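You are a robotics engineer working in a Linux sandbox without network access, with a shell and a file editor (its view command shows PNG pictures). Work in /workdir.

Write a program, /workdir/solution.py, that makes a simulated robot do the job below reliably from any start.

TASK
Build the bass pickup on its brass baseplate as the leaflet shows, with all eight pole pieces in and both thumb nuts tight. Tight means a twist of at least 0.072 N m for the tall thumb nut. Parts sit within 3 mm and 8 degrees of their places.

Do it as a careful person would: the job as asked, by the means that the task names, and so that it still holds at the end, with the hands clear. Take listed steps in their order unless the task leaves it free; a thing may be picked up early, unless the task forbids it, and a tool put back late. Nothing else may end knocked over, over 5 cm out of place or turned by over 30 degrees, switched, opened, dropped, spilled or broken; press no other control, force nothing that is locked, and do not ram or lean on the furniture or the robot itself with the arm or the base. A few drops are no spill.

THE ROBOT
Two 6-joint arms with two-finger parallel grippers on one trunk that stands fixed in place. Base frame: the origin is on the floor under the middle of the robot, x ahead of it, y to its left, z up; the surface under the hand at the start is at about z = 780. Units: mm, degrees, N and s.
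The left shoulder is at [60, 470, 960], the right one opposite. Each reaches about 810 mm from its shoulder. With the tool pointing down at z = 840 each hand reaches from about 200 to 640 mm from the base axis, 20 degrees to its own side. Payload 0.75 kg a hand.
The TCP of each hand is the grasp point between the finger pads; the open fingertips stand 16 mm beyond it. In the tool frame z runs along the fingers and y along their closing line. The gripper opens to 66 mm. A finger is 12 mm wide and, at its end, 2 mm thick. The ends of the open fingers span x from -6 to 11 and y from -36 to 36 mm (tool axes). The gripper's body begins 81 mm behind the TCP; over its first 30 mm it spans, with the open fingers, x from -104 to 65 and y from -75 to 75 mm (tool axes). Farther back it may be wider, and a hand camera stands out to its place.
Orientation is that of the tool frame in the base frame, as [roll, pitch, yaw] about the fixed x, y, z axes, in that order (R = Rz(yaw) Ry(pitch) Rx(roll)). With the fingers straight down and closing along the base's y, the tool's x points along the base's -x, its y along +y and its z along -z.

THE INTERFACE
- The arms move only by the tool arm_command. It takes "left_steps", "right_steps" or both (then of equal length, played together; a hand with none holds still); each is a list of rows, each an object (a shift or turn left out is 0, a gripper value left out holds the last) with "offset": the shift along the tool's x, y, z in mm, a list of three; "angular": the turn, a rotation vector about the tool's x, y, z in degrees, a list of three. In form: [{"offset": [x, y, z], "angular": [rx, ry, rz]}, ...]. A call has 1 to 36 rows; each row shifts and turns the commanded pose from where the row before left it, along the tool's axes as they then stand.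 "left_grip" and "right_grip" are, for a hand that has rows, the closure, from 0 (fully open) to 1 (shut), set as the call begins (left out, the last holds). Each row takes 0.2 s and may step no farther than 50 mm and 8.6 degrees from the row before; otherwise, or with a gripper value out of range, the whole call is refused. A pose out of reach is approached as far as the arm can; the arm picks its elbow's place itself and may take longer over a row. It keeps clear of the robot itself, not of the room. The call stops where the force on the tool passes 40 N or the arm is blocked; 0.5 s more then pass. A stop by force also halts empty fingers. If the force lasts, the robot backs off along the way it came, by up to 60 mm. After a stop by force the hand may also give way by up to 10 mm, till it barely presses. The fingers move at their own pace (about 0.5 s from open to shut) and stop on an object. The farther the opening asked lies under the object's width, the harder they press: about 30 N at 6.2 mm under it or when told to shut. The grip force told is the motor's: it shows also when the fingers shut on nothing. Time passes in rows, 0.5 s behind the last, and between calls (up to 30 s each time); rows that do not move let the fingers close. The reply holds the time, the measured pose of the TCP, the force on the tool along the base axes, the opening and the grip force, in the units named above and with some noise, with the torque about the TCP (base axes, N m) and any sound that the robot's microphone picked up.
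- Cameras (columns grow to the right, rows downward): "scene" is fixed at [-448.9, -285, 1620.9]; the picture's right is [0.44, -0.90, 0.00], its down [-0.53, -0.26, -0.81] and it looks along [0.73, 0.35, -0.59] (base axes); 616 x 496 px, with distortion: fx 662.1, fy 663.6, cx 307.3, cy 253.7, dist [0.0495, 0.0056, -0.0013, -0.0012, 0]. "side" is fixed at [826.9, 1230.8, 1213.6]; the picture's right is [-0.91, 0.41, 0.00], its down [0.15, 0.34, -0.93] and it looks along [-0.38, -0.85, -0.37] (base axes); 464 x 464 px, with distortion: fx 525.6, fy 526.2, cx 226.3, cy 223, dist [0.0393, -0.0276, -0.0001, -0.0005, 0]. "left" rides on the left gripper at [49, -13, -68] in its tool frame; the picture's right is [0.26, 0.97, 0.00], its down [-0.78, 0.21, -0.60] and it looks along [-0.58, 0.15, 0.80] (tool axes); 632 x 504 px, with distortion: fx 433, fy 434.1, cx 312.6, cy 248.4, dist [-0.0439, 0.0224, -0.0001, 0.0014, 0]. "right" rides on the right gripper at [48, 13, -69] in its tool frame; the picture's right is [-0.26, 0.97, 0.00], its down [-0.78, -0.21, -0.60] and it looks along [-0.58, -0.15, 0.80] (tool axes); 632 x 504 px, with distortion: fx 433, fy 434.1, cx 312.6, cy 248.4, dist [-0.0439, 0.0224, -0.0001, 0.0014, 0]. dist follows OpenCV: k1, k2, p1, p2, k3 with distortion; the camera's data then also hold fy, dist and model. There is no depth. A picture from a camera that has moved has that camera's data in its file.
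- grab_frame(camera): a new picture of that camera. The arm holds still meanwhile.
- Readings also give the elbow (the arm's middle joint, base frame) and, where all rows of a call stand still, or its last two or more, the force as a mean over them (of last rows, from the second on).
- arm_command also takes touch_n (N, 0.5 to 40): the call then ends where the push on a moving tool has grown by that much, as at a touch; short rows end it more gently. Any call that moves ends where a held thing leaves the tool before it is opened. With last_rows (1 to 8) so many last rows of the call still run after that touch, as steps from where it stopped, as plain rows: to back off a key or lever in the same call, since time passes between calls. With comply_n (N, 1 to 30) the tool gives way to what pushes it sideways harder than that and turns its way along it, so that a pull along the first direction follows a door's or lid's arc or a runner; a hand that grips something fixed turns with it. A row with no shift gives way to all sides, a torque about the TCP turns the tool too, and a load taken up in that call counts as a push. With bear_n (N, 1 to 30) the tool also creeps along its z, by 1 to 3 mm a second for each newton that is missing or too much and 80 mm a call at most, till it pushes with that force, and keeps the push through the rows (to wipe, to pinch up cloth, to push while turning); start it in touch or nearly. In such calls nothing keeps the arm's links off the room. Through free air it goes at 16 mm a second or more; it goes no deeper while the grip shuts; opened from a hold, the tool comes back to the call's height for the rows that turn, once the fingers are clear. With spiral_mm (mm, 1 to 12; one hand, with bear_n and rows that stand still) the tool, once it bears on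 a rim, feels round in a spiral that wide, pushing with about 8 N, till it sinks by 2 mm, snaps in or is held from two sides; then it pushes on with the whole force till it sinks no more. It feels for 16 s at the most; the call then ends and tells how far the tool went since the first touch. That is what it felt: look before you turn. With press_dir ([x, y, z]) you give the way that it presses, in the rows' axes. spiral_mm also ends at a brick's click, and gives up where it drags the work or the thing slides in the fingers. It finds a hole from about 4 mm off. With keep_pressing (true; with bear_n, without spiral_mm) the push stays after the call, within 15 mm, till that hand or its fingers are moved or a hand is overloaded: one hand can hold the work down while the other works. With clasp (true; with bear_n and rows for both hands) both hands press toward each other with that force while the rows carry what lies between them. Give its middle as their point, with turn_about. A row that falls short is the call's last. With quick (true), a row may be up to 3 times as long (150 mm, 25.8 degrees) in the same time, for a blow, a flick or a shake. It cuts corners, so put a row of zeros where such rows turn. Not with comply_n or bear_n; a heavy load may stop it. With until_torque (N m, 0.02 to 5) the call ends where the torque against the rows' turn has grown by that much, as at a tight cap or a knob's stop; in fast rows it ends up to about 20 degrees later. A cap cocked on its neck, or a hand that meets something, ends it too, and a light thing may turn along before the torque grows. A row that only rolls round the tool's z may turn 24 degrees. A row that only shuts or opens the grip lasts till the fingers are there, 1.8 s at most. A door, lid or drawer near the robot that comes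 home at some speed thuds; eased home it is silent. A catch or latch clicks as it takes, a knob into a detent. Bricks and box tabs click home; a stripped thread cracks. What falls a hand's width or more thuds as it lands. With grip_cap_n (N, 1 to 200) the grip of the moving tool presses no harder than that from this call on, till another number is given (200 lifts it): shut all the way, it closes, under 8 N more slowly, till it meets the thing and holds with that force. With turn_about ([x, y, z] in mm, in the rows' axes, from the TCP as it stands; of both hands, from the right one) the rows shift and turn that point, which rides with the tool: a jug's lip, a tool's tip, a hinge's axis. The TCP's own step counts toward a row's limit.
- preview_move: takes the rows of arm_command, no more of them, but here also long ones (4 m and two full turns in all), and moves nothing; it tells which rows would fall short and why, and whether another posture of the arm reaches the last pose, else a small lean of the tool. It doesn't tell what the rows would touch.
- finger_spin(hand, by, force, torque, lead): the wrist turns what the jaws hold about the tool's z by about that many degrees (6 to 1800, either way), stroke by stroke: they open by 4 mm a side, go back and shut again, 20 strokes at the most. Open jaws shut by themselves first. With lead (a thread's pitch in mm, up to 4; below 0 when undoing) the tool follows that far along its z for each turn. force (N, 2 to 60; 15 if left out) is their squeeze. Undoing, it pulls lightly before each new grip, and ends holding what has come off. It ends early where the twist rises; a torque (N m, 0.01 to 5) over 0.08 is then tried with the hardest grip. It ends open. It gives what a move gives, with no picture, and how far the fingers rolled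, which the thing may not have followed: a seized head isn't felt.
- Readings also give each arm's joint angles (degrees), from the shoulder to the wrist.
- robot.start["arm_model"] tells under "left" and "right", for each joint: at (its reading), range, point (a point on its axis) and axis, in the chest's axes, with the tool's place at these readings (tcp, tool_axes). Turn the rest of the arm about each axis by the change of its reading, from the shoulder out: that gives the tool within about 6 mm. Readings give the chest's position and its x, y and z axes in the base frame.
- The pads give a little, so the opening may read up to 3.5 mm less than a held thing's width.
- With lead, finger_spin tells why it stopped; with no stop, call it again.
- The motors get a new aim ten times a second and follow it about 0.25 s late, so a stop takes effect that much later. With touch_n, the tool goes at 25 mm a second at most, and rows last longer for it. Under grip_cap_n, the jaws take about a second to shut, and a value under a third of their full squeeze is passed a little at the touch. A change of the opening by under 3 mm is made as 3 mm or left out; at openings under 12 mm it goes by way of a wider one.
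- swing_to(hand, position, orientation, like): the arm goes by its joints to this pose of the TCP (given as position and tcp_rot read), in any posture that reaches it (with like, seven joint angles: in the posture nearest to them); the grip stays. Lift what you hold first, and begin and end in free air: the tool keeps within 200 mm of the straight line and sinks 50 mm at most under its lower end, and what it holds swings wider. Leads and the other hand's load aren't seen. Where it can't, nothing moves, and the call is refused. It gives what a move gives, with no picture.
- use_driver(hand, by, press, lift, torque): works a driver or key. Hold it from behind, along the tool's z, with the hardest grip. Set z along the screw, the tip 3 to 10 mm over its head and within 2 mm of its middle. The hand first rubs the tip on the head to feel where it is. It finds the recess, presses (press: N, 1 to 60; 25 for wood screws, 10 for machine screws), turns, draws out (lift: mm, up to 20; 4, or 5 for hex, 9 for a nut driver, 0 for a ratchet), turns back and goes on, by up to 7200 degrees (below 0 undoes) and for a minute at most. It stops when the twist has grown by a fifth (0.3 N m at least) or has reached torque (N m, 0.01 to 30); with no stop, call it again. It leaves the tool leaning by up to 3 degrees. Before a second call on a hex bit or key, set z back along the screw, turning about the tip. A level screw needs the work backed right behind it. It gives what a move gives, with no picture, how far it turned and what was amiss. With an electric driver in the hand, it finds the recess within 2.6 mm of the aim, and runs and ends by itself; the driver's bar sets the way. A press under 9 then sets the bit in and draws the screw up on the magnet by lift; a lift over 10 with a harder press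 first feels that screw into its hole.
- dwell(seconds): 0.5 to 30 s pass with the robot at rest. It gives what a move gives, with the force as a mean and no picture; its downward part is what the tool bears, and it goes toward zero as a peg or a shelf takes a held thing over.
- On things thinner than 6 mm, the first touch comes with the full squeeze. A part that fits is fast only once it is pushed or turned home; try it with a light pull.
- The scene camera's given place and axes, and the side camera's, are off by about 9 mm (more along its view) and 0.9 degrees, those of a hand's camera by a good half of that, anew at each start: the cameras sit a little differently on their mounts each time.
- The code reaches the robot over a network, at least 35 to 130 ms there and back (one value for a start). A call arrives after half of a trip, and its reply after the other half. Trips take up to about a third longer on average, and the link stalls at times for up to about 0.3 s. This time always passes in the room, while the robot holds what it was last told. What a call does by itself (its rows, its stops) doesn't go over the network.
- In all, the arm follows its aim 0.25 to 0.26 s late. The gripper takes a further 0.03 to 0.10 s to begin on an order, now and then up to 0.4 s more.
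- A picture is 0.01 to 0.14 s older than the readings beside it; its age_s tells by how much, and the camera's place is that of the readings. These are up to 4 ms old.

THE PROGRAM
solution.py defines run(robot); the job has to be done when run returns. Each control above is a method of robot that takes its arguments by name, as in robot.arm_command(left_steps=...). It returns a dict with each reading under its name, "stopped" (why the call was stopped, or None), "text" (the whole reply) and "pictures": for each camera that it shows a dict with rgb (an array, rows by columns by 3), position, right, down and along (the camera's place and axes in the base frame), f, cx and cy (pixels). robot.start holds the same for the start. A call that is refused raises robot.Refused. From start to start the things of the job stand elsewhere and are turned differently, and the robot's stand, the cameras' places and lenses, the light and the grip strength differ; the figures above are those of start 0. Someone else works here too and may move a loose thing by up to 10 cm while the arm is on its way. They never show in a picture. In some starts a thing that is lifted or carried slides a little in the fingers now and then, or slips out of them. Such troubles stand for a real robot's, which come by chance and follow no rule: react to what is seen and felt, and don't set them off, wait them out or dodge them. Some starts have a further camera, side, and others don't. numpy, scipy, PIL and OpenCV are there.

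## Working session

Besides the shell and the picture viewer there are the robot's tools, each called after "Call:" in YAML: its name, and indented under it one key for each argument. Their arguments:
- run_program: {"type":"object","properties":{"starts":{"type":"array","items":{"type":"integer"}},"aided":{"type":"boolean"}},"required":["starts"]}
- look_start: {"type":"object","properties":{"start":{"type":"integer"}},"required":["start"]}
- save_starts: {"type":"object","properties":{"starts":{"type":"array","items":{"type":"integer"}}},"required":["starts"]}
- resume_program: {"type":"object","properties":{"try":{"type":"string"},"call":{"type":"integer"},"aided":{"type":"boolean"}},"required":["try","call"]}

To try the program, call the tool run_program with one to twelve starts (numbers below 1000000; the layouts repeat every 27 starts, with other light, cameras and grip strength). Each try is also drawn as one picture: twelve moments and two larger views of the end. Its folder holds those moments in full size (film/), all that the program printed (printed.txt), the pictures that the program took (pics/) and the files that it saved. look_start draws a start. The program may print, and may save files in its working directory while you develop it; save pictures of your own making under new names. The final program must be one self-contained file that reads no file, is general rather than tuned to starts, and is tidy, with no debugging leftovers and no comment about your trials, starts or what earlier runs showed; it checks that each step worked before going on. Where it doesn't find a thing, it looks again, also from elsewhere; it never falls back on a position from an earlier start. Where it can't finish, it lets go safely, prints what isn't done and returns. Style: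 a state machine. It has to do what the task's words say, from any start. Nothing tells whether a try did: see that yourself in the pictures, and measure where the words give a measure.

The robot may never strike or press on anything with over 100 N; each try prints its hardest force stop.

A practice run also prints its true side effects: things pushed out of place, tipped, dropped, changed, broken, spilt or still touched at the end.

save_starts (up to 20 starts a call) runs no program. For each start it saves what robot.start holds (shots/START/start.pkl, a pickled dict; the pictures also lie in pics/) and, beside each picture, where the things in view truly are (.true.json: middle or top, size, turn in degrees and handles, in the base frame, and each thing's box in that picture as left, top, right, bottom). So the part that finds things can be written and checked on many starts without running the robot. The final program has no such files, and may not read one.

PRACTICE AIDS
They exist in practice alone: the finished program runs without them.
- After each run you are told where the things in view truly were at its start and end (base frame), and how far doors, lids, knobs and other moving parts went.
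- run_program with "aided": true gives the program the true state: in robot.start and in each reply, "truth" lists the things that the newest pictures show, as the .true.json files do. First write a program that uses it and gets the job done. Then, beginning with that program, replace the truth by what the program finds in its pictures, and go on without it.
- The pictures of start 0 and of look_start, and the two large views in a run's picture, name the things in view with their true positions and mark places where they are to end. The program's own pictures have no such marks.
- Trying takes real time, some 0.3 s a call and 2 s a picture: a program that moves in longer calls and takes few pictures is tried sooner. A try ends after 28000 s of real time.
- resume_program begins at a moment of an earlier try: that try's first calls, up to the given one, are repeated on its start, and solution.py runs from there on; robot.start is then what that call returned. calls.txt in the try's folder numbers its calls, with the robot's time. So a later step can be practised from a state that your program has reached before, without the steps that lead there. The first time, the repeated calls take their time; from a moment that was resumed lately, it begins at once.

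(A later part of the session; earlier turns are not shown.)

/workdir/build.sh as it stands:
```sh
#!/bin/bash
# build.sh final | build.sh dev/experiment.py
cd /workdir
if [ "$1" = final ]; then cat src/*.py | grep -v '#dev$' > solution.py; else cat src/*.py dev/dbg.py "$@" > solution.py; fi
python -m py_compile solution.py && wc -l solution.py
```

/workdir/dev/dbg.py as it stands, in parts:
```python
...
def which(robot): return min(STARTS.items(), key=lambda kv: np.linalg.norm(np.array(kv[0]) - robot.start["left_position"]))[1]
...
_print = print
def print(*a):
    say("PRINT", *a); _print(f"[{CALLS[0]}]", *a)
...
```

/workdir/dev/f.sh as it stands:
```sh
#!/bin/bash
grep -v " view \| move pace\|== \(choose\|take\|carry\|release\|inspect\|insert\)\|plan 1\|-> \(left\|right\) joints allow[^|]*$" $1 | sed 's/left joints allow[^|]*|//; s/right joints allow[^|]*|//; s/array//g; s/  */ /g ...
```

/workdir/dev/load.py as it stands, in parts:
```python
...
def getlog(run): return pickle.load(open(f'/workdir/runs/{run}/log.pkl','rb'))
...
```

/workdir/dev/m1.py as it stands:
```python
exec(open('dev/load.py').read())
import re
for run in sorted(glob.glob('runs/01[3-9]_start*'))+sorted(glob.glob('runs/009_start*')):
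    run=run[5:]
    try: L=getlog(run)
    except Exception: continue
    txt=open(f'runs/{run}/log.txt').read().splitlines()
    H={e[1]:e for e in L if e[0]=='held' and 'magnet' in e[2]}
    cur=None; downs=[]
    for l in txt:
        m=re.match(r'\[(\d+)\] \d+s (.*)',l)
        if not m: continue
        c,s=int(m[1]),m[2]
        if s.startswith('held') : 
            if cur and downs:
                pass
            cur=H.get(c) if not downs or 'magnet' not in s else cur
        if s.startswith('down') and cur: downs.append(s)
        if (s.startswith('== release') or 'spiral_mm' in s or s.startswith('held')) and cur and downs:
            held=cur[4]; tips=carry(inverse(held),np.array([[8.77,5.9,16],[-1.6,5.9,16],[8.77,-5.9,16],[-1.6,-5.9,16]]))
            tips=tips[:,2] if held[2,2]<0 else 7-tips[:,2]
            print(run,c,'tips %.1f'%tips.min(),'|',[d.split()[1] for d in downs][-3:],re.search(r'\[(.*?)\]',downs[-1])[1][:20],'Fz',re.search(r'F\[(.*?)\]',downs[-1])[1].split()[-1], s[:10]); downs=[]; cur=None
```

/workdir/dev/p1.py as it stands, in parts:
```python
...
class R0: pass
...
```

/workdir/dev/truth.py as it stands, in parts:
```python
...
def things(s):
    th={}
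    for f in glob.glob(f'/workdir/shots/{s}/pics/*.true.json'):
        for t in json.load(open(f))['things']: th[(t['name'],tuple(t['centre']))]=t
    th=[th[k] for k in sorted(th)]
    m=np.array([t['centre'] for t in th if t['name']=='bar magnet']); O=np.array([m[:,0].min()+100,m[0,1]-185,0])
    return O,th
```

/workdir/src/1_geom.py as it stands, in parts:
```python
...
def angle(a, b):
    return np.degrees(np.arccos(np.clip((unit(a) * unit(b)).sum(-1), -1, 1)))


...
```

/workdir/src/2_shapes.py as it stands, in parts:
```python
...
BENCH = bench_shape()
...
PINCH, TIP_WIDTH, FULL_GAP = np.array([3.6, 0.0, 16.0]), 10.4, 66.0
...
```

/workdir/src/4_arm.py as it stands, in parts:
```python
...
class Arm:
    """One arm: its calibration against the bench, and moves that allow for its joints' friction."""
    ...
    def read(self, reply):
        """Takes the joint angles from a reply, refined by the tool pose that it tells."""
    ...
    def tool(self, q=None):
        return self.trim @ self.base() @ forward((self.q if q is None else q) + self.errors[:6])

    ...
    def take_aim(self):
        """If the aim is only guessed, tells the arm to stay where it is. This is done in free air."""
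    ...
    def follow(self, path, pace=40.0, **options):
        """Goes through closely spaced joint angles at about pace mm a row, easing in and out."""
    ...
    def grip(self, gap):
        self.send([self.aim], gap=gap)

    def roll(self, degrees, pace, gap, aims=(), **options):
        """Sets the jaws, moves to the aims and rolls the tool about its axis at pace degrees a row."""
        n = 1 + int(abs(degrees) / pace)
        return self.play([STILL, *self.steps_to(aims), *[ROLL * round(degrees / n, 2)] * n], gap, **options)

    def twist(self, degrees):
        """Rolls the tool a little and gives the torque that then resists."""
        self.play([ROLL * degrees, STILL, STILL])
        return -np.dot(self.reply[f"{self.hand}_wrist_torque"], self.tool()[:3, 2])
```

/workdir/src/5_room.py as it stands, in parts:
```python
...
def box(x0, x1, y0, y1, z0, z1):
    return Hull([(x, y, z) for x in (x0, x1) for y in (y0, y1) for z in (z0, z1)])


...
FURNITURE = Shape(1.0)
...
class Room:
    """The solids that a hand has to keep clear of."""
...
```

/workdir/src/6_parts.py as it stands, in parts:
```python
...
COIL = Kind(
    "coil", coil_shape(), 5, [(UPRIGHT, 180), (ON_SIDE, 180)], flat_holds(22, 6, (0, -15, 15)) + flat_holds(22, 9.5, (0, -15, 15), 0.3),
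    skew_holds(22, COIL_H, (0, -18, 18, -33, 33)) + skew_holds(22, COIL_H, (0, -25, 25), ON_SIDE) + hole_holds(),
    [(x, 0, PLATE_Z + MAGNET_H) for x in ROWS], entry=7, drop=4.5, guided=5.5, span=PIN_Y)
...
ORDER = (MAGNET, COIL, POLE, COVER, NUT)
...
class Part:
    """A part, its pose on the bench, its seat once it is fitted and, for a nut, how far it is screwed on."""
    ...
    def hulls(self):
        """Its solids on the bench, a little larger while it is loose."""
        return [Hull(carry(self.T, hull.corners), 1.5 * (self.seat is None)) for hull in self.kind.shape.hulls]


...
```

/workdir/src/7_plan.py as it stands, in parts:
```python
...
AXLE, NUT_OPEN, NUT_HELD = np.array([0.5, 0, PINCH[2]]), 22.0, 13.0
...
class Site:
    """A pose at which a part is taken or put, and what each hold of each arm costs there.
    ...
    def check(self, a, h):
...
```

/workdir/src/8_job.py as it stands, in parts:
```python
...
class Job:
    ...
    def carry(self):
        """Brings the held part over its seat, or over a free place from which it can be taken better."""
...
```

```bash
cd /workdir; cat /tmp/p2.txt; dev/f.sh runs/016_start3/log.txt 175 | awk -F'[][]' '$2>=50' | grep -E "PRINT|approach|seated|seen|stock|felt|put seat|held|cant|stop" | cut -c1-170 | head -70
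```

```text
3 [ 104. -112.  789.] ~ * * ~ * * ~ * * ~ * *
8 [-162. -230.  789.] ~ o o o o o ~ ~ ~ ~ ~ ~
8 [119. -59. 789.] ~ - - ~ - - ~ * - o - *
9 [ 99. 105. 789.] * - - - - - * - - - - -
2 [ -59. -293.  789.] o o o ~ ~ ~ o ~ o o o o
4 [-145. -107.  789.] ~ * * ~ * * ~ * ~ ~ ~ *
11 [-155. -164.  789.] o o o o o o o o ~ ~ ~ o
12 [-110. -297.  789.] o o o o o o o ~ ~ ~ ~ ~
13 [-149. -206.  789.] ~ ~ ~ o ~ ~ ~ ~ ~ ~ ~ ~
15 [-133. -283.  789.] o o o ~ ~ o ~ ~ ~ ~ ~ o
16 [ -90. -286.  789.] o o o o ~ ~ ~ ~ ~ ~ ~ o
19 [-157. -179.  789.] ~ o o o o o ~ ~ ~ ~ ~ ~
20 [-145.  -22.  789.] ~ * * ~ * * ~ * ~ ~ ~ *
20 [-144.  160.  789.] ~ * * ~ * * ~ * ~ ~ ~ *
25 [-149.   68.  789.] o ~ ~ o ~ ~ o o ~ ~ ~ o
26 [-148.  244.  789.] o ~ ~ ~ ~ ~ ~ o o o o o
[61] 122s cant 0.74 0.54 0.61 2
[61] 122s seated magnet 1 [-0.25 -0.49 0.8 -0.18 -0.16 -0.18] 0.74/290 first 0.74 truth (([ 21., -1., 798.]), -90.0, 0)
[61] 122s == approach magnet [-55.15 184.8 802.07] right seat 0 lean 24 open 12.0/24.0 cpu 34
[63] 125s seen magnet [-55.15 184.8 802.07] [ 0.01 -0.17 -0.03] 0 deg 0.76/163
[74] 136s held magnet [-0.36 -0.16 0.64 -0.09 -0.15 -0.14] 0.78/80 F[ 2.5 5.9 -6.1] gap 10.8 g 23.9
[74] 136s put seat 0 [-11.5 0. 795. ] up [0. 0. 1.] lean 24 open 23.8 drop 0.0
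[75] 139s  {} -> head pan, tilt: [-5.3, 58.8] | stopped in row 8 (right hand): the held thing left the tool; 
[75] 139s PRINT setback in carry: the right arm was stopped: stopped in row 8 (right hand): the held thing left the tool; 
[77] 142s PRINT a magnet is not where it should be
[88] 174s stock {}
[88] 174s == approach magnet [-26.27 73.93 799.29] right seat 0 lean 8 open 12.0/24.0 cpu 41
[91] 191s seen magnet [-26.27 73.93 799.29] [-0.1 -0.17 -0.02] 0 deg 0.80/96
[102] 202s held magnet [-0.57 -0.01 0.46 0.28 -0.19 -0.45] 1.00/52 F[ 1.7 1.8 -5. ] gap 11.0 g 24.2
[102] 202s put seat 0 [-11.5 0. 795. ] up [0. 0. 1.] lean 8 open 19.0 drop 0.0
[104] 204s held magnet [-0.07 -0.08 0.01 0.2 0.03 0.19] 0.92/52 F[10.4 10.7 -1.8] gap 11.0 g 23.8
[125] 232s cant 0.81 0.63 0.61 2
[125] 232s seated magnet 0 [ 0.03 -0.62 0.64 0.19 -0.31 0.13] 0.81/318 first 0.81 truth (([ -1., -1., 798.]), -90.0, 180)
[125] 232s == approach coil [ -0.05 185.03 799.35] left seat 0 lean 24 open 22.0/34.0 cpu 44
[129] 246s seen coil [ -0.05 185.03 799.35] [ 0.38 -0.23 -0.04] 0 deg 0.93/117
[140] 257s held coil [-0.5 0.01 0.42 0.09 -0.59 0.04] 0.84/121 F[ 1.5 -1.4 -5.8] gap 21.2 g 23.8
[140] 257s put seat 0 [-11.5 0. 802. ] up [0. 0. 1.] lean 23 open 34.2 drop 0.0
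[142] 264s held coil [ 0.09 -0.03 -0.49 -0.1 0.46 0.06] 0.80/121 F[-11.2 14.3 -1.4] gap 21.2 g 24.4
[165] 288s seated coil 0 [ 0.52 -0.88 1. -0.08 -0.22 0.02] 0.83/208 first 0.83 truth (([ -1., -1., 808.]), 90.0, 0)
[165] 288s == approach coil [ 71.11 234.1 799.45] left seat None makeshift lean 20 open 23.9/30.9 cpu 46
[167] 292s seen coil [ 71.11 234.1 799.45] [ 0.19 -0.13 -0.02] 0 deg 0.79/154
[186] 311s held coil [-0.23 -0.18 -0.11 -0.05 -0.48 -1.1 ] 0.71/127 F[ 2.1 -1.9 -4.3] gap 22.3 g 23.5
[186] 311s put seat None [ 4.05 132.58 796.65] up [ 0. -0.42 0.91] lean 16 open 35.3 drop 0.0
[188] 316s held coil [-0.04 -0. 0.03 0.02 -0.33 0.09] 0.69/127 F[-2.8 4.5 -0.3] gap 22.3 g 24.6
[198] 328s seen coil [ 5. 130. 802.54] [-2.87 5.69 -4.04] 25 deg 0.91/138
[198] 328s == approach coil [ 2.13 135.69 798.5 ] left seat None makeshift lean 0 open 22.0/34.0 cpu 50
[200] 335s seen coil [ 2.13 135.69 798.5 ] [ 0.73 -0.14 0.03] 0 deg 0.95/123
[215] 350s held coil [ 0.12 -0.03 -0.53 0.13 -0.92 -0.21] 0.87/109 F[ 2.9 -2.8 -5.2] gap 20.9 g 23.7
[215] 350s put seat None [ 5. 140. 792.] up [0. 0. 1.] lean 1 open 33.9 drop 0.0
[217] 353s held coil slid [ 0. -0.13 -0.16 1.97 0.13 -0.1 ] 0.86/147 F[ 3.8 -5.1 -4.4] gap 20.9 g 24.0
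[226] 362s seen coil [ 5. 140. 798.5] [-3.13 3.34 -0.01] 0 deg 0.95/184
[226] 362s == approach coil [ 1.87 143.34 798.49] left seat None makeshift lean 0 open 22.0/34.0 cpu 53
[228] 366s seen coil [ 1.87 143.34 798.49] [ 0.05 -0.1 0.02] 0 deg 0.93/122
[243] 381s held coil [ 0.09 0.01 -0.19 0.38 -0.98 -0.03] 0.82/110 F[ 2.2 -1.3 -6.1] gap 21.2 g 24.1
[243] 381s put seat None [ 5. 155. 792.] up [0. 0. 1.] lean 1 open 34.2 drop 0.0
[245] 387s held coil [ 0.02 -0.07 -0. 0.83 -0.09 -0.03] 0.79/123 F[ 11.1 -10.8 -2.6] gap 21.2 g 24.2
[255] 398s seen coil [ 5. 155. 798.5] [-1.52 0.75 0. ] 1 deg 0.80/189
[255] 398s == approach coil [ 3.48 155.75 798.5 ] left seat None makeshift lean 0 open 22.0/34.0 cpu 58
[257] 401s seen coil [ 3.48 155.75 798.5 ] [ 0.01 -0.02 0. ] 0 deg 0.93/192
[276] 420s held coil slid [-0.51 -0.18 -1.35 1.53 -0.77 -0.15] 0.80/126 F[ 1.7 -1. -5.2] gap 21.2 g 23.8
[276] 420s put seat None [-10. 120. 792.] up [0. 0. 1.] lean 2 open 34.2 drop 0.0
[278] 425s held coil [ 0.06 -0.06 -0.09 0.35 0.13 0.06] 0.80/126 F[-9.1 11.8 -0.9] gap 21.2 g 24.0
[288] 437s seen coil [-10. 120. 798.5] [-1.99 1.59 0.02] 0 deg 0.79/205
[288] 437s == approach coil [-11.99 121.59 798.52] left seat None makeshift lean 0 open 22.0/34.0 cpu 62
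[290] 440s seen coil [-11.99 121.59 798.52] [-0.05 -0.21 0.02] 0 deg 0.90/126
[309] 459s held coil [ 0.06 -0.05 -0.47 0.22 -0.9 0.03] 0.84/108 F[ 3.4 -3.2 -6.6] gap 20.9 g 23.9
[309] 459s put seat None [ -5. 155. 792.] up [0. 0. 1.] lean 1 open 33.9 drop 0.0
[311] 464s held coil [-0.04 -0.03 -0. 0.14 -0.06 0.04] 0.77/108 F[ 10.5 -11.5 -2.3] gap 20.9 g 23.6
[321] 475s seen coil [ -5. 155. 798.5] [-2.78 0.49 -0.01] 0 deg 0.93/187
[321] 475s == approach coil [ -7.78 155.49 798.49] left seat None makeshift lean 0 open 22.0/34.0 cpu 66
[323] 478s seen coil [ -7.78 155.49 798.49] [0.09 0.04 0. ] 0 deg 0.91/193
[342] 497s held coil [ 0.16 -0.12 -1.51 0.03 -0.51 0.06] 0.75/112 F[ 1.3 -0.8 -5.6] gap 21.2 g 24.7
[342] 497s put seat None [ 20. 145. 792.] up [0. 0. 1.] lean 1 open 34.2 drop 0.0
[344] 500s held coil [ 0.13 0.01 -0.03 -0.03 -0.15 0.07] 0.80/112 F[-10.5 10.5 -1.4] gap 21.2 g 23.4
[354] 512s seen coil [ 20. 145. 798.5] [-2.72 1.41 0.01] 0 deg 0.92/149
[354] 512s == approach coil [ 17.28 146.41 798.51] left seat None makeshift lean 0 open 22.0/34.0 cpu 69
[356] 514s seen coil [ 17.28 146.41 798.51] [ 0.1 -0.06 0. ] 0 deg 0.95/200
[375] 533s held coil [-0.18 -0.03 -0.1 0.2 -0.81 0.14] 0.82/114 F[ 1.1 -2.1 -5.2] gap 21.2 g 24.0
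[375] 533s put seat None [-10. 140. 792.] up [0. 0. 1.] lean 0 open 34.2 drop 0.0
[377] 539s held coil slid [ 0.05 -0.1 -0.21 1.76 0.15 -0.08] 0.85/154 F[ 7.4 -8.2 -4.7] gap 21.2 g 24.3
[387] 550s seen coil [-10. 140. 798.5] [-1.6 0.7 0.02] 0 deg 0.93/142
[387] 550s == approach coil [-11.6 140.7 798.52] left seat None makeshift lean 0 open 22.0/34.0 cpu 73
[389] 553s seen coil [-11.6 140.7 798.52] [0.04 0.04 0. ] 0 deg 0.91/117
[404] 568s held coil [-0.08 0. -1.16 0.12 -0.77 -0.09] 0.84/109 F[ 1.6 -2.8 -5.6] gap 20.9 g 23.7
[404] 568s put seat None [-15. 150. 792.] up [0. 0. 1.] lean 1 open 33.9 drop 0.0
[406] 574s held coil [ 0.41 -0.13 2.25 0.39 -0.37 0.02] 0.78/110 F[ 9.2 -10.5 -2.7] gap 20.9 g 23.6
```

```bash
cd /workdir; export OPENBLAS_NUM_THREADS=1; cat > dev/c5.py <<'E'
__name__='x'
exec(open('dev/p1.py').read())
KIND={k.name:k for k in ORDER}
run='016_start3'; s=3
O,th=things(s); r=R0(); r.start=pickle.load(open(f'shots/{s}/start.pkl','rb'))
e=[e for e in getlog(run) if e[0]=='parts' and e[1]==226][0]
parts=[Part(KIND[n],T,seat) for n,T,seat in e[2]]
arms=[Arm(r,h,O) for h in('left','right')]; plat=box(-700,195-O[0],-900,900,700,840)
def room_without(x): return Room(FURNITURE.hulls+BENCH.hulls+[plat]+[h for p in parts if p is not x for h in p.hulls()])
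for nominal in (0,1):
    if nominal:
        for p in parts:
            if p.seat is not None: p.T=p.kind.seats[p.seat]
    g=Site(COIL,COIL.holds,COIL.seats[1],room_without(None),arms,seat=1,drop=COIL.drop)
    for a in (0,1):
        for h in range(len(COIL.holds.costs)):
            if np.isfinite(g.costs[a,h]):
                c=g.costs[a,h]; g.check(a,h); gr=g.grips[a,h]
                if gr: print(nominal,a,h,'strain %.1f'%c,'cost %.1f drop %.1f open %.1f lean %.0f'%(gr.cost,gr.drop,gr.opening,angle(gr.tool[:3,2],-Z)),carry(COIL.holds.poses[h],PINCH[None])[0].round(1))
    print(np.isfinite(g.strains.min(2)).sum(1))
E
python dev/c5.py
```

```text
[18 54]
1 0 27 strain 0.5 cost 1.2 drop 4.5 open 34.0 lean 32 [ 0.   0.  12.3]
1 0 28 strain 0.4 cost 1.2 drop 4.5 open 34.0 lean 32 [-15.    0.   12.3]
1 0 29 strain 1.0 cost 1.2 drop 4.5 open 34.0 lean 32 [15.   0.  12.3]
1 0 31 strain 0.8 cost 1.2 drop 4.5 open 34.0 lean 24 [-15.    0.   11.6]
1 0 48 strain 1.8 cost 1.2 drop 4.5 open 34.0 lean 24 [ 0.   0.  11.6]
1 0 50 strain 0.7 cost 1.2 drop 4.5 open 34.0 lean 24 [15.   0.  11.6]
1 0 51 strain 0.6 cost 1.2 drop 4.5 open 34.0 lean 32 [ 0.   0.  12.3]
1 0 52 strain 0.9 cost 1.2 drop 4.5 open 34.0 lean 32 [-15.    0.   12.3]
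1 0 53 strain 0.6 cost 1.2 drop 4.5 open 34.0 lean 32 [15.   0.  12.3]
1 1 27 strain 0.5 cost 1.2 drop 4.5 open 34.0 lean 32 [ 0.   0.  12.3]
1 1 28 strain 0.5 cost 1.2 drop 4.5 open 34.0 lean 32 [-15.    0.   12.3]
1 1 29 strain 0.5 cost 1.2 drop 4.5 open 34.0 lean 32 [15.   0.  12.3]
1 1 30 strain 0.3 cost 1.2 drop 4.5 open 34.0 lean 24 [ 0.   0.  11.6]
1 1 31 strain 0.3 cost 1.2 drop 4.5 open 34.0 lean 24 [-15.    0.   11.6]
1 1 32 strain 0.3 cost 1.2 drop 4.5 open 34.0 lean 24 [15.   0.  11.6]
1 1 33 strain 0.1 cost 1.2 drop 4.5 open 34.0 lean 16 [ 0.   0.  10.9]
1 1 34 strain 0.1 cost 1.2 drop 4.5 open 34.0 lean 16 [-15.    0.   10.9]
1 1 35 strain 0.1 cost 1.2 drop 4.5 open 34.0 lean 16 [15.   0.  10.9]
1 1 36 strain 0.0 cost 1.2 drop 4.5 open 34.0 lean 8 [ 0.   0.  10.2]
1 1 37 strain 0.0 cost 1.2 drop 4.5 open 34.0 lean 8 [-15.    0.   10.2]
1 1 38 strain 0.0 cost 1.2 drop 4.5 open 34.0 lean 8 [15.   0.  10.2]
1 1 39 strain 0.0 cost 1.2 drop 4.5 open 34.0 lean 0 [0.  0.  9.5]
1 1 40 strain 0.0 cost 1.2 drop 4.5 open 34.0 lean 0 [-15.    0.    9.5]
1 1 41 strain 0.1 cost 1.2 drop 4.5 open 34.0 lean 0 [15.   0.   9.5]
1 1 42 strain 0.3 cost 1.2 drop 4.5 open 34.0 lean 8 [ 0.   0.  10.2]
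1 1 43 strain 0.1 cost 1.2 drop 4.5 open 34.0 lean 8 [-15.    0.   10.2]
1 1 44 strain 0.2 cost 1.2 drop 4.5 open 34.0 lean 8 [15.   0.  10.2]
1 1 45 strain 0.3 cost 1.2 drop 4.5 open 34.0 lean 16 [ 0.   0.  10.9]
1 1 46 strain 0.3 cost 1.2 drop 4.5 open 34.0 lean 16 [-15.    0.   10.9]
1 1 47 strain 0.3 cost 1.2 drop 4.5 open 34.0 lean 16 [15.   0.  10.9]
1 1 48 strain 0.4 cost 1.2 drop 4.5 open 34.0 lean 24 [ 0.   0.  11.6]
1 1 49 strain 0.4 cost 1.2 drop 4.5 open 34.0 lean 24 [-15.    0.   11.6]
1 1 50 strain 0.4 cost 1.2 drop 4.5 open 34.0 lean 24 [15.   0.  11.6]
1 1 51 strain 0.6 cost 1.2 drop 4.5 open 34.0 lean 32 [ 0.   0.  12.3]
1 1 52 strain 0.6 cost 1.2 drop 4.5 open 34.0 lean 32 [-15.    0.   12.3]
1 1 53 strain 0.6 cost 1.2 drop 4.5 open 34.0 lean 32 [15.   0.  12.3]
[18 54]
```

```bash
cd /workdir; export OPENBLAS_NUM_THREADS=1; python dev/m1.py | grep 016_; grep -h "cant" runs/016_start*/log.txt | cut -c1-60 | tr '\n' ';'; echo; dev/f.sh runs/016_start19/log.txt 175 | awk -F'[][]' '$2>=170 && $2<=380' | grep -E "PRINT|approach|seated|seen|stock|felt|put seat|held|cant|stop|take " | cut -c1-170 | head -50
```

```text
016_start19 61 tips 3.4 | ['0.8', '0.8', '0.3'] -0.77 -0.21 -0.27 -0 Fz 8.9 == release
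016_start19 97 tips 3.3 | ['2.7', '2.6', '2.6']  0.68  1.26 -2.57  0 Fz 11.8 arm_comman
016_start24 57 tips 2.3 | ['2.9', '2.6', '1.5'] -0.12 -1.19 -1.5  -0 Fz 9.1 == release
016_start24 88 tips 3.4 | ['2.6', '0.7', '0.4']  0.16 -0.04 -0.39 -0 Fz 6.4 == release
016_start3 55 tips 3.3 | ['3.4', '2.6', '0.2']  0.45  0.21 -0.22 -0 Fz 5.7 == release
016_start3 119 tips 2.6 | ['11.7', '6.2', '0.6'] -0.02  0.14 -0.6   0 Fz 3.7 == release
016_start8 55 tips 4.4 | ['10.6', '5.4', '0.3'] -0.01 -0.89 -0.26 -0 Fz 2.9 == release
016_start8 89 tips 4.5 | ['2.3', '0.8', '-1.0']  0.16  0.07  0.96  0 Fz 2.2 == release
[67] 138s cant 0.76 0.55 0.62 2;[105] 202s cant 0.74 0.64 0.68 2;[63] 128s cant 0.88 0.67 0.64 2;[94] 170s cant 0.85 0.60 0.58 2;[61] 122s cant 0.74 0.54 0.61 2;[125] 232s cant 0.81 0.63 0.61 2;[61] 132s cant 0.90 0.56 0.62 2;[95] 174s cant 0.76 0.66 0.61 2;
[171] 286s held coil [ 0.48 0.18 -0.6 -0.52 -0.49 0.41] 0.90/175 F[ 2.9 -4.1 -5.5] gap 20.7 g 33.1
[171] 286s put seat None [-75. -10. 792.] up [0. 0. 1.] lean 1 open 33.7 drop 0.0
[173] 288s held coil [ 0.09 -0.03 -0.13 -0.06 -0.02 -0.01] 0.88/147 F[ 7.1 -13.3 -2. ] gap 20.7 g 32.6
[185] 301s seen coil [-75. -10. 798.5] [-0.52 -0.1 0.14] 0 deg 0.93/169
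[185] 301s == approach coil [-75.52 -10.1 798.64] left seat 1 lean 0 open 22.0/34.0 cpu 43
[187] 304s seen coil [-75.52 -10.1 798.64] [0.01 0.05 0.11] 0 deg 0.96/236
[195] 312s take [ 1.36 -0.24 1.17 -0.17 -0.17 -0.03] F[-0.7 0.8 2.5] gap 33.7 g 0.1
[198] 315s held coil [ 0.56 0.15 -0.78 -0.21 -0.38 -0.13] 0.89/179 F[ 1.4 -3. -5.8] gap 20.7 g 33.5
[198] 315s put seat None [-70. -20. 792.] up [0. 0. 1.] lean 1 open 33.7 drop 0.0
[200] 317s held coil [ 0.1 -0.01 -0.15 -0.05 0.11 0.01] 0.92/149 F[-5.6 10.7 -0.5] gap 20.7 g 32.9
[211] 329s seen coil [-70. -20. 798.5] [-0.66 0.19 0.15] 0 deg 0.93/170
[211] 329s == approach coil [-70.66 -19.81 798.65] left seat 1 lean 0 open 22.0/34.0 cpu 44
[213] 332s seen coil [-70.66 -19.81 798.65] [-0.01 0.13 0.13] 0 deg 0.94/236
[221] 340s take [ 0.17 0.27 -0.03 -0.09 -0.15 0.12] F[0.5 0.5 3.2] gap 34.0 g 0.1
[224] 343s held coil [-0.29 0.18 -1.11 -0.23 -0.5 -0.01] 0.91/181 F[ 3.7 -7.1 -3.9] gap 20.7 g 32.7
[224] 343s put seat None [-67.26 -20.15 796.65] up [0. 0.42 0.91] lean 25 open 33.7 drop 0.0
[226] 345s held coil [ 0.03 0.01 -0.04 -0.12 -0.02 0.02] 0.91/152 F[ 3.8 -11.3 -3.6] gap 20.7 g 32.8
[238] 358s seen coil [-70. -20. 802.54] [ 2.36 1.58 -0. ] 1 deg 0.68/222
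[238] 358s == approach coil [-67.64 -18.42 802.54] left seat 1 lean 25 open 22.0/34.0 cpu 46
[240] 361s seen coil [-67.64 -18.42 802.54] [0.04 0.69 0.04] 0 deg 0.70/230
[248] 369s take [ 1.71 -2.89 -0.32 -0.48 -0.1 -0.01] F[-1.1 2.3 3.1] gap 34.0 g 0.0
[250] 372s PRINT setback in take: the coil is not in the fingers
[252] 376s PRINT a coil is not where it should be
[264] 407s stock {}
[264] 407s == approach coil [-60.49 -20.43 799.65] right seat 1 lean 16 open 22.0/34.0 cpu 56
[266] 418s seen coil [-60.49 -20.43 799.65] NONE
[266] 418s PRINT a coil is not where it should be
[277] 447s stock {}
[277] 447s == approach coil [-90.67 -25.3 799.35] right seat 1 lean 8 open 22.0/34.0 cpu 65
[280] 465s seen coil [-90.67 -25.3 799.35] [ 0.01 -0.91 -0.02] 0 deg 0.99/118
[288] 473s take [ 0.59 -0.06 0.34 0.13 0.01 -0.24] F[1.3 2.8 2.1] gap 34.0 g 0.2
[291] 476s held coil [ 0.18 0.09 -0.26 -0.07 -0.8 -0.36] 0.74/94 F[ 1.3 1.8 -5.8] gap 20.7 g 32.7
[291] 476s put seat 1 [ 11.5 0. 802. ] up [0. 0. 1.] lean 9 open 33.7 drop 4.5
[293] 482s held coil [-0.08 -0.08 0.02 -0.04 -0.19 -0.2 ] 0.67/94 F[12.2 14.4 -1.3] gap 20.7 g 33.5
[302] 492s seated coil 1 [-0.25 -0.37 0.15 -0.31 0.05 0.15] 0.96/122 first 0.96 truth (([ 21., -10., 808.]), 90.0, 0)
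[302] 492s == approach pole piece [ -7.92 -220.1 802.24] right seat 0 lean 0 open 9.5/21.5 cpu 74
[304] 504s seen pole piece [ -7.92 -220.1 802.24] [ 0.21 0.1 -0.01] 0 deg 0.65/75
[312] 513s take [-0.55 0.42 0.74 0.04 -0.16 -0.05] F[1.4 1.3 3.2] gap 21.8 g 0.1
[315] 516s held pole piece [-0.69 -0.03 -0.13 0.17 -0.04 0. ] 0.85/33 F[ 0.2 -0.4 -5.2] gap 8.1 g 33.1
[315] 516s put seat 0 [-11.5 -28.5 802. ] up [0. 0. 1.] lean 0 open 21.1 drop 2.2
[317] 520s held pole piece [ 0.06 0.03 -0.23 0.12 -0.04 -0. ] 0.79/33 F[ -8. -12.8 -0.6] gap 8.1 g 33.1
[331] 534s seated pole piece 0 [ 0.7 0.35 0.13 -0.24 0.11 0. ] 0.79/48 first 0.79 truth (([ -2., -39., 812.]), 44.0, 0)
[331] 534s == approach pole piece [ 68.26 -65.09 802.46] right seat 1 lean 10 open 9.5/21.5 cpu 85
[333] 547s seen pole piece [ 68.26 -65.09 802.46] [ 0.15 -0.15 -0.03] 0 deg 0.73/75
[341] 556s take [ 1.32 1.67 -0.85 0.1 -0.08 -0.02] F[0.3 1.4 3.4] gap 21.1 g 0.1
[344] 558s held pole piece [-0.7 0.02 0.02 0.06 -0.09 -0.01] 0.79/34 F[ 0.1 0.9 -5.8] gap 8.1 g 33.0
[344] 558s put seat 1 [-11.5 -9.5 802. ] up [0. 0. 1.] lean 10 open 21.1 drop 1.5
[346] 562s held pole piece [ 0.03 -0.04 -0.17 0.05 0.01 -0. ] 0.79/34 F[ -7.6 -11.6 -0.7] gap 8.1 g 33.5
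[361] 578s seated pole piece 1 [-0.26 0.45 0.29 -0.52 -0.1 -0. ] 0.71/48 first 0.71 truth (([ -2., -19., 812.]), -49.0, 0)
[361] 578s == approach pole piece [-98.04 60.97 802.63] right seat 2 lean 10 open 9.5/21.5 cpu 96
```

```bash
cd /workdir; for s in 19 24 8; do echo == $s; dev/f.sh runs/016_start$s/log.txt 175 | grep -E "makeshift|felt|slid|slide|tight|stock|route 0(\.08)? |seat None|ok=False" | cut -c1-130; done
```

```text
== 19
[30] 64s stock {}
[98] 189s felt 0.2 [ 0.64 0.62 -0.24 1.41 0.36 -0.41] F[-6.5 9.7 8.4] gap 10.7 g 33.5
[131] 233s == approach coil [ 94.5 196.26 798.4 ] left seat None makeshift lean 18 open 25.5/32.5 cpu 38
[144] 248s put seat None [-72.5 -26.13 796.65] up [0. 0.42 0.91] lean 6 open 37.1 drop 0.0
[171] 286s put seat None [-75. -10. 792.] up [0. 0. 1.] lean 1 open 33.7 drop 0.0
[198] 315s put seat None [-70. -20. 792.] up [0. 0. 1.] lean 1 open 33.7 drop 0.0
[224] 343s put seat None [-67.26 -20.15 796.65] up [0. 0.42 0.91] lean 25 open 33.7 drop 0.0
[264] 407s stock {}
[277] 447s stock {}
[454] 703s felt 2.8 [ 0.14 -2.32 -2.81 -0.48 -0.05 0.06] F[ 3.7 5.4 -0.2] gap 8.1 g 33.0
[457] 707s == approach pole piece [ 69.71 -289.91 784.82] right seat None lean 0 open 9.5/21.5 cpu 126
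[471] 733s put seat None [-100.38 -97.25 796.79] up [0. 1. 0.] lean 0 open 21.1 drop 0.0
[510] 781s == approach pole piece [-140.08 -266.1 784.95] right seat None lean 0 open 9.5/21.5 cpu 140
[523] 804s put seat None [ 44.87 -106.59 796.79] up [0. 1. 0.] lean 1 open 21.1 drop 0.0
[562] 857s == approach pole piece [102.53 -40.13 784.96] right seat None makeshift lean 25 open 9.5/21.5 cpu 150
[575] 877s put seat None [-62.69 46.82 796.79] up [0. 1. 0.] lean 25 open 21.1 drop 0.0
[673] 1025s felt 1.4 [ 0.65 -0.1 -1.39 -1.82 -0.5 0.67] F[ 2. -4.5 11. ] gap 15.5 g 32.9
[749] 1155s == tighten
[770] 1181s tight True 2271.7256545386954
[772] 1184s == approach thumb nut [-125.27 50.34 801.08] right seat None lean 21 open 16.8/28.8 cpu 163
[785] 1199s put seat None [ 59.69 -229.95 800.98] up [0. 1. 0.] lean 18 open 29.3 drop 0.0
[909] 1409s == tighten
[913] 1414s tight True 2197.577681710197
[923] 1447s PRINT The pickup is built and both thumb nuts are tight.
== 24
[28] 54s stock {}
[76] 144s held magnet slid [-0.98 -0.09 0.29 0.06 -0.06 -0.35] 0.88/95 F[ 0.6 0.9 -5.2] gap 10.7 g 33.1
[127] 217s == approach coil [ 59.21 258.27 798.73] left seat None makeshift lean 32 open 50.5/62.5 cpu 38
[140] 233s put seat None [-70. 50. 792.] up [0. 0. 1.] lean 32 open 62.0 drop 0.0
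[168] 278s held coil slid [-0.26 -0.07 -1.87 -0.39 -0.81 -0.24] 0.85/168 F[ 0.1 1.1 -5.7] gap 20.9 g 32.8
[180] 306s felt 4.5 [-1.71 -0.36 -4.48 -0.15 2.56 -0.14] F[-11.7 -14.3 11.1] gap 20.9 g 32.6
[376] 589s felt 2.3 [ 2.62 -1.15 -2.27 -1.01 1.45 1.11] F[18.6 12.3 6.4] gap 8.0 g 33.2
[379] 593s == approach pole piece [-142.5 211.14 784.75] left seat None lean 0 open 9.5/21.5 cpu 98
[394] 620s put seat None [ 8.74 179.85 796.79] up [0. 1. 0.] lean 0 open 21.0 drop 0.0
[396] 624s held pole piece slid [ 0.22 -0.18 -0.04 -0.04 2.07 -0.49] 0.74/47 F[ 1.7 -2. 2.7] gap 8.0 g 33.6
[436] 681s felt 5.1 [ 2.67 -0.48 -5.12 0.97 0.28 -0.41] F[ 0.1 -0.2 1.3] gap 8.0 g 33.1
[476] 738s felt 0.7 [ 0.91 -0.51 -0.7 -0.22 -0.03 -0.05] F[1.1 0.8 2. ] gap 50.3 g 33.0
[585] 912s == tighten
[597] 927s tight True 2313.08692982304
[599] 930s == approach thumb nut [ 59.69 103.29 800.89] left seat None lean 18 open 16.8/28.8 cpu 111
[614] 958s put seat None [-64.33 102.31 800.98] up [0. 1. 0.] lean 21 open 28.8 drop 0.0
[626] 976s == approach thumb nut [-77.4 102.1 800.98] left seat None lean 0 open 16.8/28.8 cpu 116
[746] 1185s == tighten
[752] 1192s tight True 2132.44175318682
[764] 1228s PRINT The pickup is built and both thumb nuts are tight.
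== 8
[32] 60s stock {}
[139] 228s put seat None [-45. 105. 792.] up [0. 0. 1.] lean 7 open 33.7 drop 0.0
[409] 563s held pole piece slid [ 3.37 -0.46 1.83 -0.13 -1.16 0.03] 0.84/44 F[-0.1 1.2 -6.6] gap 7.9 g 33.1
[550] 757s == tighten
[592] 807s tight False 2352.486453121393
[623] 842s == tighten
[636] 857s tight True 2499.0210635587214
[638] 860s == approach thumb nut [118.9 -58.9 789.2] right seat None makeshift lean 31 open 16.8/20.8 cpu 112
[651] 876s put seat None [-70.51 -86.75 800.98] up [0. 1. 0.] lean 30 open 28.6 drop 0.0
[769] 1064s == tighten
[773] 1069s tight True 2269.1068715649517
[782] 1092s PRINT The pickup is built and both thumb nuts are tight.
```

```bash
cd /workdir; export OPENBLAS_NUM_THREADS=1; dev/f.sh runs/016_start8/log.txt 175 | awk -F'[][]' '$2>=535 && $2<=640' | grep -E "stroke|tight|==" | sed -E 's/F\[[^]]*\]//' | cut -c1-110 | awk '{printf "%s | ", $0; if (NR%2==0) print ""}' | tail -42; sed -e "s/'magnet' in e\[2\]/'coil' in e[2]/; s/'magnet' not in s/'coil' not in s/; s/7-tips/13-tips/; s/5\.9/10.9/g; s/01\[3-9\]/01[5-9]/; s/009_start/xx/" dev/m1.py > dev/m3.py; python dev/m3.py | awk '$4>7'
```

```text
[536] 743s stroke 1 total 2149 [-0.06 0.09 -0.98]  gap 22.0 g 0.1 | [537] 745s == let_go | 
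[539] 748s == align | [539] 748s strokes right 48.0 lean 0 [ 0. -64.86 809.5 ] | 
[550] 757s == tighten | [553] 761s stroke 4 total 2209 [0.2 0.06 1.4 ]  gap 16.7 g 32.7 twist 0.04 | 
[554] 762s stroke 7 total 2209 [ 0.23 -0.01 1.52]  gap 16.7 g 32.9 twist 0.10 | [555] 763s stroke 12 total 2209 [ 0.09 -0.25 1.68]  gap 16.5 g 33.2 twist 0.07 | 
[556] 764s stroke 16 total 2209 [-0.02 -0.24 1.91]  gap 16.3 g 33.2 twist 0.02 | [557] 766s stroke 20 total 2209 [-0.23 -0.02 2.01]  gap 15.8 g 33.2 twist -0.03 | 
[558] 767s stroke 23 total 2209 [-0.16 -0.02 2.12]  gap 15.8 g 32.7 twist 0.11 | [559] 768s stroke 27 total 2209 [-0.2 -0.16 2.18]  gap 15.8 g 33.7 twist 0.15 | 
[560] 769s stroke 31 total 2209 [-0.34 -0.05 2.37]  gap 15.8 g 33.2 twist 0.13 | [561] 770s stroke 35 total 2209 [-0.02 0.02 2.37]  gap 15.8 g 32.9 twist 0.18 | 
[562] 771s stroke 39 total 2209 [-0.06 0.13 2.46]  gap 15.8 g 32.8 twist 0.14 | [563] 773s stroke 43 total 2209 [-0.2 0.17 2.51]  gap 15.8 g 32.8 twist 0.18 | 
[564] 774s stroke 47 total 2209 [-0.27 0.28 2.65]  gap 16.1 g 33.3 twist 0.19 | [567] 777s stroke 4 total 2256 [0.38 0.86 3.02]  gap 15.8 g 33.0 twist 0.11 | 
[568] 779s stroke 8 total 2256 [0.52 0.86 3.1 ]  gap 16.1 g 33.3 twist 0.15 | [569] 780s stroke 12 total 2256 [0.76 0.78 3.2 ]  gap 16.1 g 33.6 twist 0.17 | 
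[570] 781s stroke 16 total 2256 [0.86 0.71 3.2 ]  gap 16.1 g 32.8 twist 0.17 | [571] 782s stroke 20 total 2256 [0.68 0.62 3.32]  gap 16.3 g 32.9 twist 0.17 | 
[572] 783s stroke 24 total 2256 [0.61 0.62 3.39]  gap 16.5 g 33.4 twist 0.17 | [573] 784s stroke 28 total 2256 [0.42 0.6 3.36]  gap 16.5 g 32.8 twist 0.15 | 
[574] 786s stroke 33 total 2256 [0.29 0.77 3.42]  gap 16.7 g 33.0 twist 0.10 | [575] 787s stroke 37 total 2256 [0.24 0.68 3.47]  gap 16.7 g 33.3 twist 0.09 | 
[576] 788s stroke 41 total 2256 [0.14 0.69 3.53]  gap 16.7 g 32.5 twist 0.07 | [577] 789s stroke 45 total 2256 [0.08 0.79 3.55]  gap 16.7 g 32.6 twist 0.10 | 
[578] 790s stroke 49 total 2256 [-0.16 1.12 3.59]  gap 16.5 g 32.9 twist -0.04 | [581] 794s stroke 4 total 2305 [-0.05 1.56 3.86]  gap 16.5 g 33.3 twist -0.04 | 
[582] 796s stroke 8 total 2305 [-0.12 1.46 3.91]  gap 16.3 g 32.8 twist -0.05 | [583] 797s stroke 12 total 2305 [-0.14 1.4 3.98]  gap 15.8 g 32.7 twist -0.04 | 
[584] 798s stroke 16 total 2305 [-0.12 1.38 3.98]  gap 15.8 g 33.4 twist 0.05 | [585] 799s stroke 19 total 2305 [-0.02 1.25 4.09]  gap 15.8 g 33.0 twist 0.12 | 
[586] 800s stroke 22 total 2305 [0.02 1.12 4.18]  gap 15.8 g 33.0 twist 0.20 | [587] 802s stroke 27 total 2305 [0.18 1.18 4.27]  gap 16.1 g 33.2 twist 0.18 | 
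[588] 803s stroke 31 total 2305 [0.33 1.15 4.23]  gap 16.3 g 33.5 twist 0.15 | [589] 804s stroke 35 total 2305 [0.35 1.02 4.38]  gap 16.3 g 33.0 twist 0.14 | 
[590] 805s stroke 39 total 2305 [0.22 1.11 4.37]  gap 16.5 g 32.5 twist 0.18 | [591] 806s stroke 43 total 2305 [0.17 1.15 4.42]  gap 16.5 g 32.7 twist 0.17 | 
[592] 807s stroke 47 total 2305 [0.08 1.04 4.45]  gap 16.7 g 32.7 twist 0.13 | [592] 807s tight False 2352.486453121393 | 
[592] 807s == let_go | [594] 810s == align | 
[594] 810s strokes right 120.0 lean 0 [ -0. -67.35 815.5 ] | [608] 824s == run_down | 
[609] 825s stroke 1 total 2352 [0.97 0.98 0.28]  gap 21.8 g 0.1 | [610] 828s == let_go | 
[612] 831s == align | [612] 831s strokes right 48.0 lean 0 [ 0. -64.86 809.5 ] | 
[623] 842s == tighten | [626] 845s stroke 3 total 2456 [1.48 0.34 2.79]  gap 16.7 g 32.2 twist 0.16 | 
[627] 846s stroke 7 total 2456 [1.5 0.13 2.87]  gap 16.7 g 32.8 twist 0.11 | [628] 847s stroke 12 total 2456 [1.48 0.05 3.06]  gap 16.7 g 32.8 twist 0.07 | 
[629] 848s stroke 16 total 2456 [1.32 0.13 3.15]  gap 16.7 g 33.7 twist 0.07 | [630] 850s stroke 20 total 2456 [ 1.1 -0.24 3.26]  gap 16.5 g 32.5 twist 0.06 | 
[631] 851s stroke 24 total 2456 [ 0.62 -0.23 3.45]  gap 16.3 g 32.8 twist -0.01 | [632] 852s stroke 28 total 2456 [ 0.43 -0. 3.5 ]  gap 15.8 g 32.7 twist 0.05 | 
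[633] 853s stroke 31 total 2456 [0.24 0.11 3.63]  gap 15.8 g 33.1 twist 0.16 | [634] 854s stroke 35 total 2456 [0.13 0.29 3.64]  gap 15.8 g 33.1 twist 0.22 | 
[635] 856s stroke 39 total 2456 [0.08 0.42 3.9 ]  gap 16.1 g 33.2 twist 0.18 | [636] 857s stroke 43 total 2456 [0.08 0.71 3.79]  gap 16.1 g 32.7 twist 0.24 | 
[636] 857s tight True 2499.0210635587214 | [636] 857s == let_go | 
[638] 860s == approach thumb nut [118.9 -58.9 789.2] right seat None makeshift lean 31 open 16.8/20.8 cpu 112 | 015_start1 212 tips 8.0 | ['1.1', '0.8', '0.6'] -0.45  0.87 -0.57 -0 Fz 6.4 == release
015_start1 237 tips 8.4 | ['7.5', '6.2'] -0.27  0.19 -6.18 -0 Fz 3.1 == release
015_start17 185 tips 10.2 | ['5.8', '4.3']  0.63 -0.43 -4.26  0 Fz 3. == release
015_start19 209 tips 8.6 | ['7.5', '5.6', '4.5'] -1.33 -0.07 -4.52  0 Fz 8.1 == release
015_start19 265 tips 8.8 | ['5.9', '5.2'] -0.24  0.42 -5.16 -0 Fz 4.5 == release
015_start20 190 tips 8.8 | ['3.9', '2.4']  0.14  0.92 -2.36 -0 Fz 11.5 == release
015_start20 217 tips 8.4 | ['5.7', '5.3', '5.0']  0.1   1.02 -5.01 -0 Fz 9.4 == release
016_start19 208 tips 7.3 | ['1.8', '1.6', '1.1']  0.29 -0.81 -1.14 -0 Fz 9.5 == release
016_start19 235 tips 8.3 | ['1.0', '0.9', '0.6'] -0.04  0.09 -0.6   0 Fz 8.9 == release
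016_start19 299 tips 8.8 | ['6.1', '5.2']  0.04  0.18 -5.18  0 Fz 4.1 == release
016_start24 151 tips 10.3 | ['1.9', '1.7', '1.7'] -0.63  1.53 -1.7   0 Fz 9. == release
016_start24 179 tips 7.4 | ['7.9', '6.3', '6.1'] -0.68  0.35 -6.06  0 Fz 9.5 arm_comman
016_start3 252 tips 7.1 | ['0.8', '-0.0']  1.37 -0.98  0.01 -0 Fz 7. == release
016_start3 318 tips 9.0 | ['0.9', '0.2']  2.74 -0.74 -0.24 -0 Fz 8.5 == release
016_start3 413 tips 7.7 | ['1.1', '0.7']  2.54 -0.61 -0.71 -0 Fz 9.2 == release
016_start3 467 tips 7.5 | ['0.6']  1.7  -1.66 -0.65 -0 Fz 5.7 == release
016_start3 585 tips 7.1 | ['0.3']  2.62 -2.61 -0.26 -0 Fz 5.6 == release
016_start3 610 tips 8.1 | ['0.8', '-0.1']  2.15 -0.57  0.08 -0 Fz 10.6 == release
016_start3 695 tips 8.4 | ['-0.0']  2.58 -1.9   0.02 -0 Fz 7.8 == release
016_start3 777 tips 7.2 | ['0.2']  3.32 -2.51 -0.15 -0 Fz 5.1 == release
016_start3 998 tips 7.4 | ['1.0', '0.6']  2.3  -0.98 -0.59 -0 Fz 5. == release
016_start3 1100 tips 7.7 | ['1.2', '1.0', '0.3'] -0.39  0.23 -0.28 -0 Fz 6.4 == release
016_start3 1651 tips 7.6 | ['1.1', '0.2']  1.73 -1.49 -0.21 -0 Fz 8.3 == release
016_start3 1964 tips 7.4 | ['0.6']  2.35 -0.73 -0.57 -0 Fz 4.1 == release
016_start3 2293 tips 7.8 | ['0.6']  2.9  -0.05 -0.65 -0 Fz 4.7 == release
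016_start8 147 tips 8.1 | ['0.9', '0.6']  0.32  0.05 -0.62 -0 Fz 6. == release
016_start8 182 tips 8.7 | ['5.4', '5.3', '4.6'] -0.76  0.47 -4.55  0 Fz 11.8 == release
```

```bash
cd /workdir; for r in runs/01[56]_start*; do echo "$r $(grep -m1 -o 'held magnet.*g [0-9.]*' $r/log.txt | sed 's/.* g /grip /')"; grep -E "twist|tight (True|False)|== tighten" $r/log.txt | sed -E 's/.*== tighten.*/\n  T:/; s/.*gap ([0-9.]+) g.*twist (-?[0-9.]+).*/\2/; s/.*tight (True|False) ([0-9]+).*/\1 \2/' | tr '\n' ' ' | sed 's/ T:/\n  T:/g; s/0\././g'; echo; done; grep -h "until_torque" runs/016_start8/log.txt | tail -3 | cut -c1-250
```

```text
runs/015_start1 grip 32.5
  
  T: .10 .13 .09 .00 -.00 -.01 .03 .09 .10 .05 .15 .16 .07 .12 .08 .09 .05 -.01 .07 .11 .14 .14 .22 .10 .21 True 2279   
  T: .19 .14 .07 .12 .17 .28 .35 True 2227 
runs/015_start17 grip 32.9
  
  T: .12 .10 .12 .11 .09 -.00 -.01 .02 .05 .15 .24 .15 .13 .17 .21 True 2331   
  T: .09 .06 .03 .10 .19 .22 .33 True 2313 
runs/015_start19 grip 33.0

runs/015_start20 grip 31.9
  
  T: .22 .20 True 2194   
  T: .13 .15 .22 .23 True 2223 
runs/016_start19 grip 33.2
  
  T: .07 .06 .02 -.02 -.05 .01 .14 .16 .16 .14 .21 .18 .18 .17 .18 .16 .22 True 2271   
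  T: .27 .33 True 2197 
runs/016_start24 grip 32.6
  
  T: .07 .13 .16 .15 .13 .14 .15 .14 .22 .23 True 2313   
  T: .10 .20 .25 .33 True 2132 
runs/016_start3 grip 24.2

runs/016_start8 grip 32.5
  
  T: .04 .10 .07 .02 -.03 .11 .15 .13 .18 .14 .18 .19 .11 .15 .17 .17 .17 .17 .15 .10 .09 .07 .10 -.04 -.04 -.05 -.04 .05 .12 .20 .18 .15 .14 .18 .17 .13 False 2352   
  T: .16 .11 .07 .07 .06 -.01 .05 .16 .22 .18 .24 True 2499   
  T: .22 .24 True 2269 
[751] 1043s arm_command {'until_torque': 0.1, 'left_grip': 0.803030303030303} -> left joints allow a turn about the tool's z of: [90.0, -260.0]
[753] 1047s arm_command {'until_torque': 0.1, 'left_grip': 0.803030303030303} -> left joints allow a turn about the tool's z of: [90.0, -260.0]
[756] 1051s arm_command {'until_torque': 0.1, 'left_grip': 0.803030303030303} -> left joints allow a turn about the tool's z of: [110.0, -230.0] | stopped in row 5 (left hand): the torque grew by the amount asked; the commanded pose is now the measur
```

```bash
cd /workdir; cat dev/x8.py; cat > dev/x9.py <<'E'
def experiment(robot):
    for hand in ("left", "right"):
        arm = Arm(robot, hand, np.zeros(3)); arm.take_aim()
        if hand == "right": arm.follow(np.linspace(arm.q, arm.q - [0, 15, 0, 0, 0, 0], 5))
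        arm.roll(-24, 12, NUT_OPEN)
        a = [arm.twist(4) for _ in range(8)]
        b = [arm.twist(0) for _ in range(4)]
        c = [arm.twist(-4) for _ in range(4)]
        arm.grip(0); arm.grip(0)
        _print(hand, np.array(a), np.array(b), np.array(c), arm.reply[hand + "_grip_force"])
    _print([k for k in arm.reply if "torque" in k or "mean" in k], arm.reply["text"][-300:] if which(robot) == 3 else "")
E
./build.sh dev/x9.py
```

```text
def experiment(robot):
    Job(robot).run()
2211 solution.py
```

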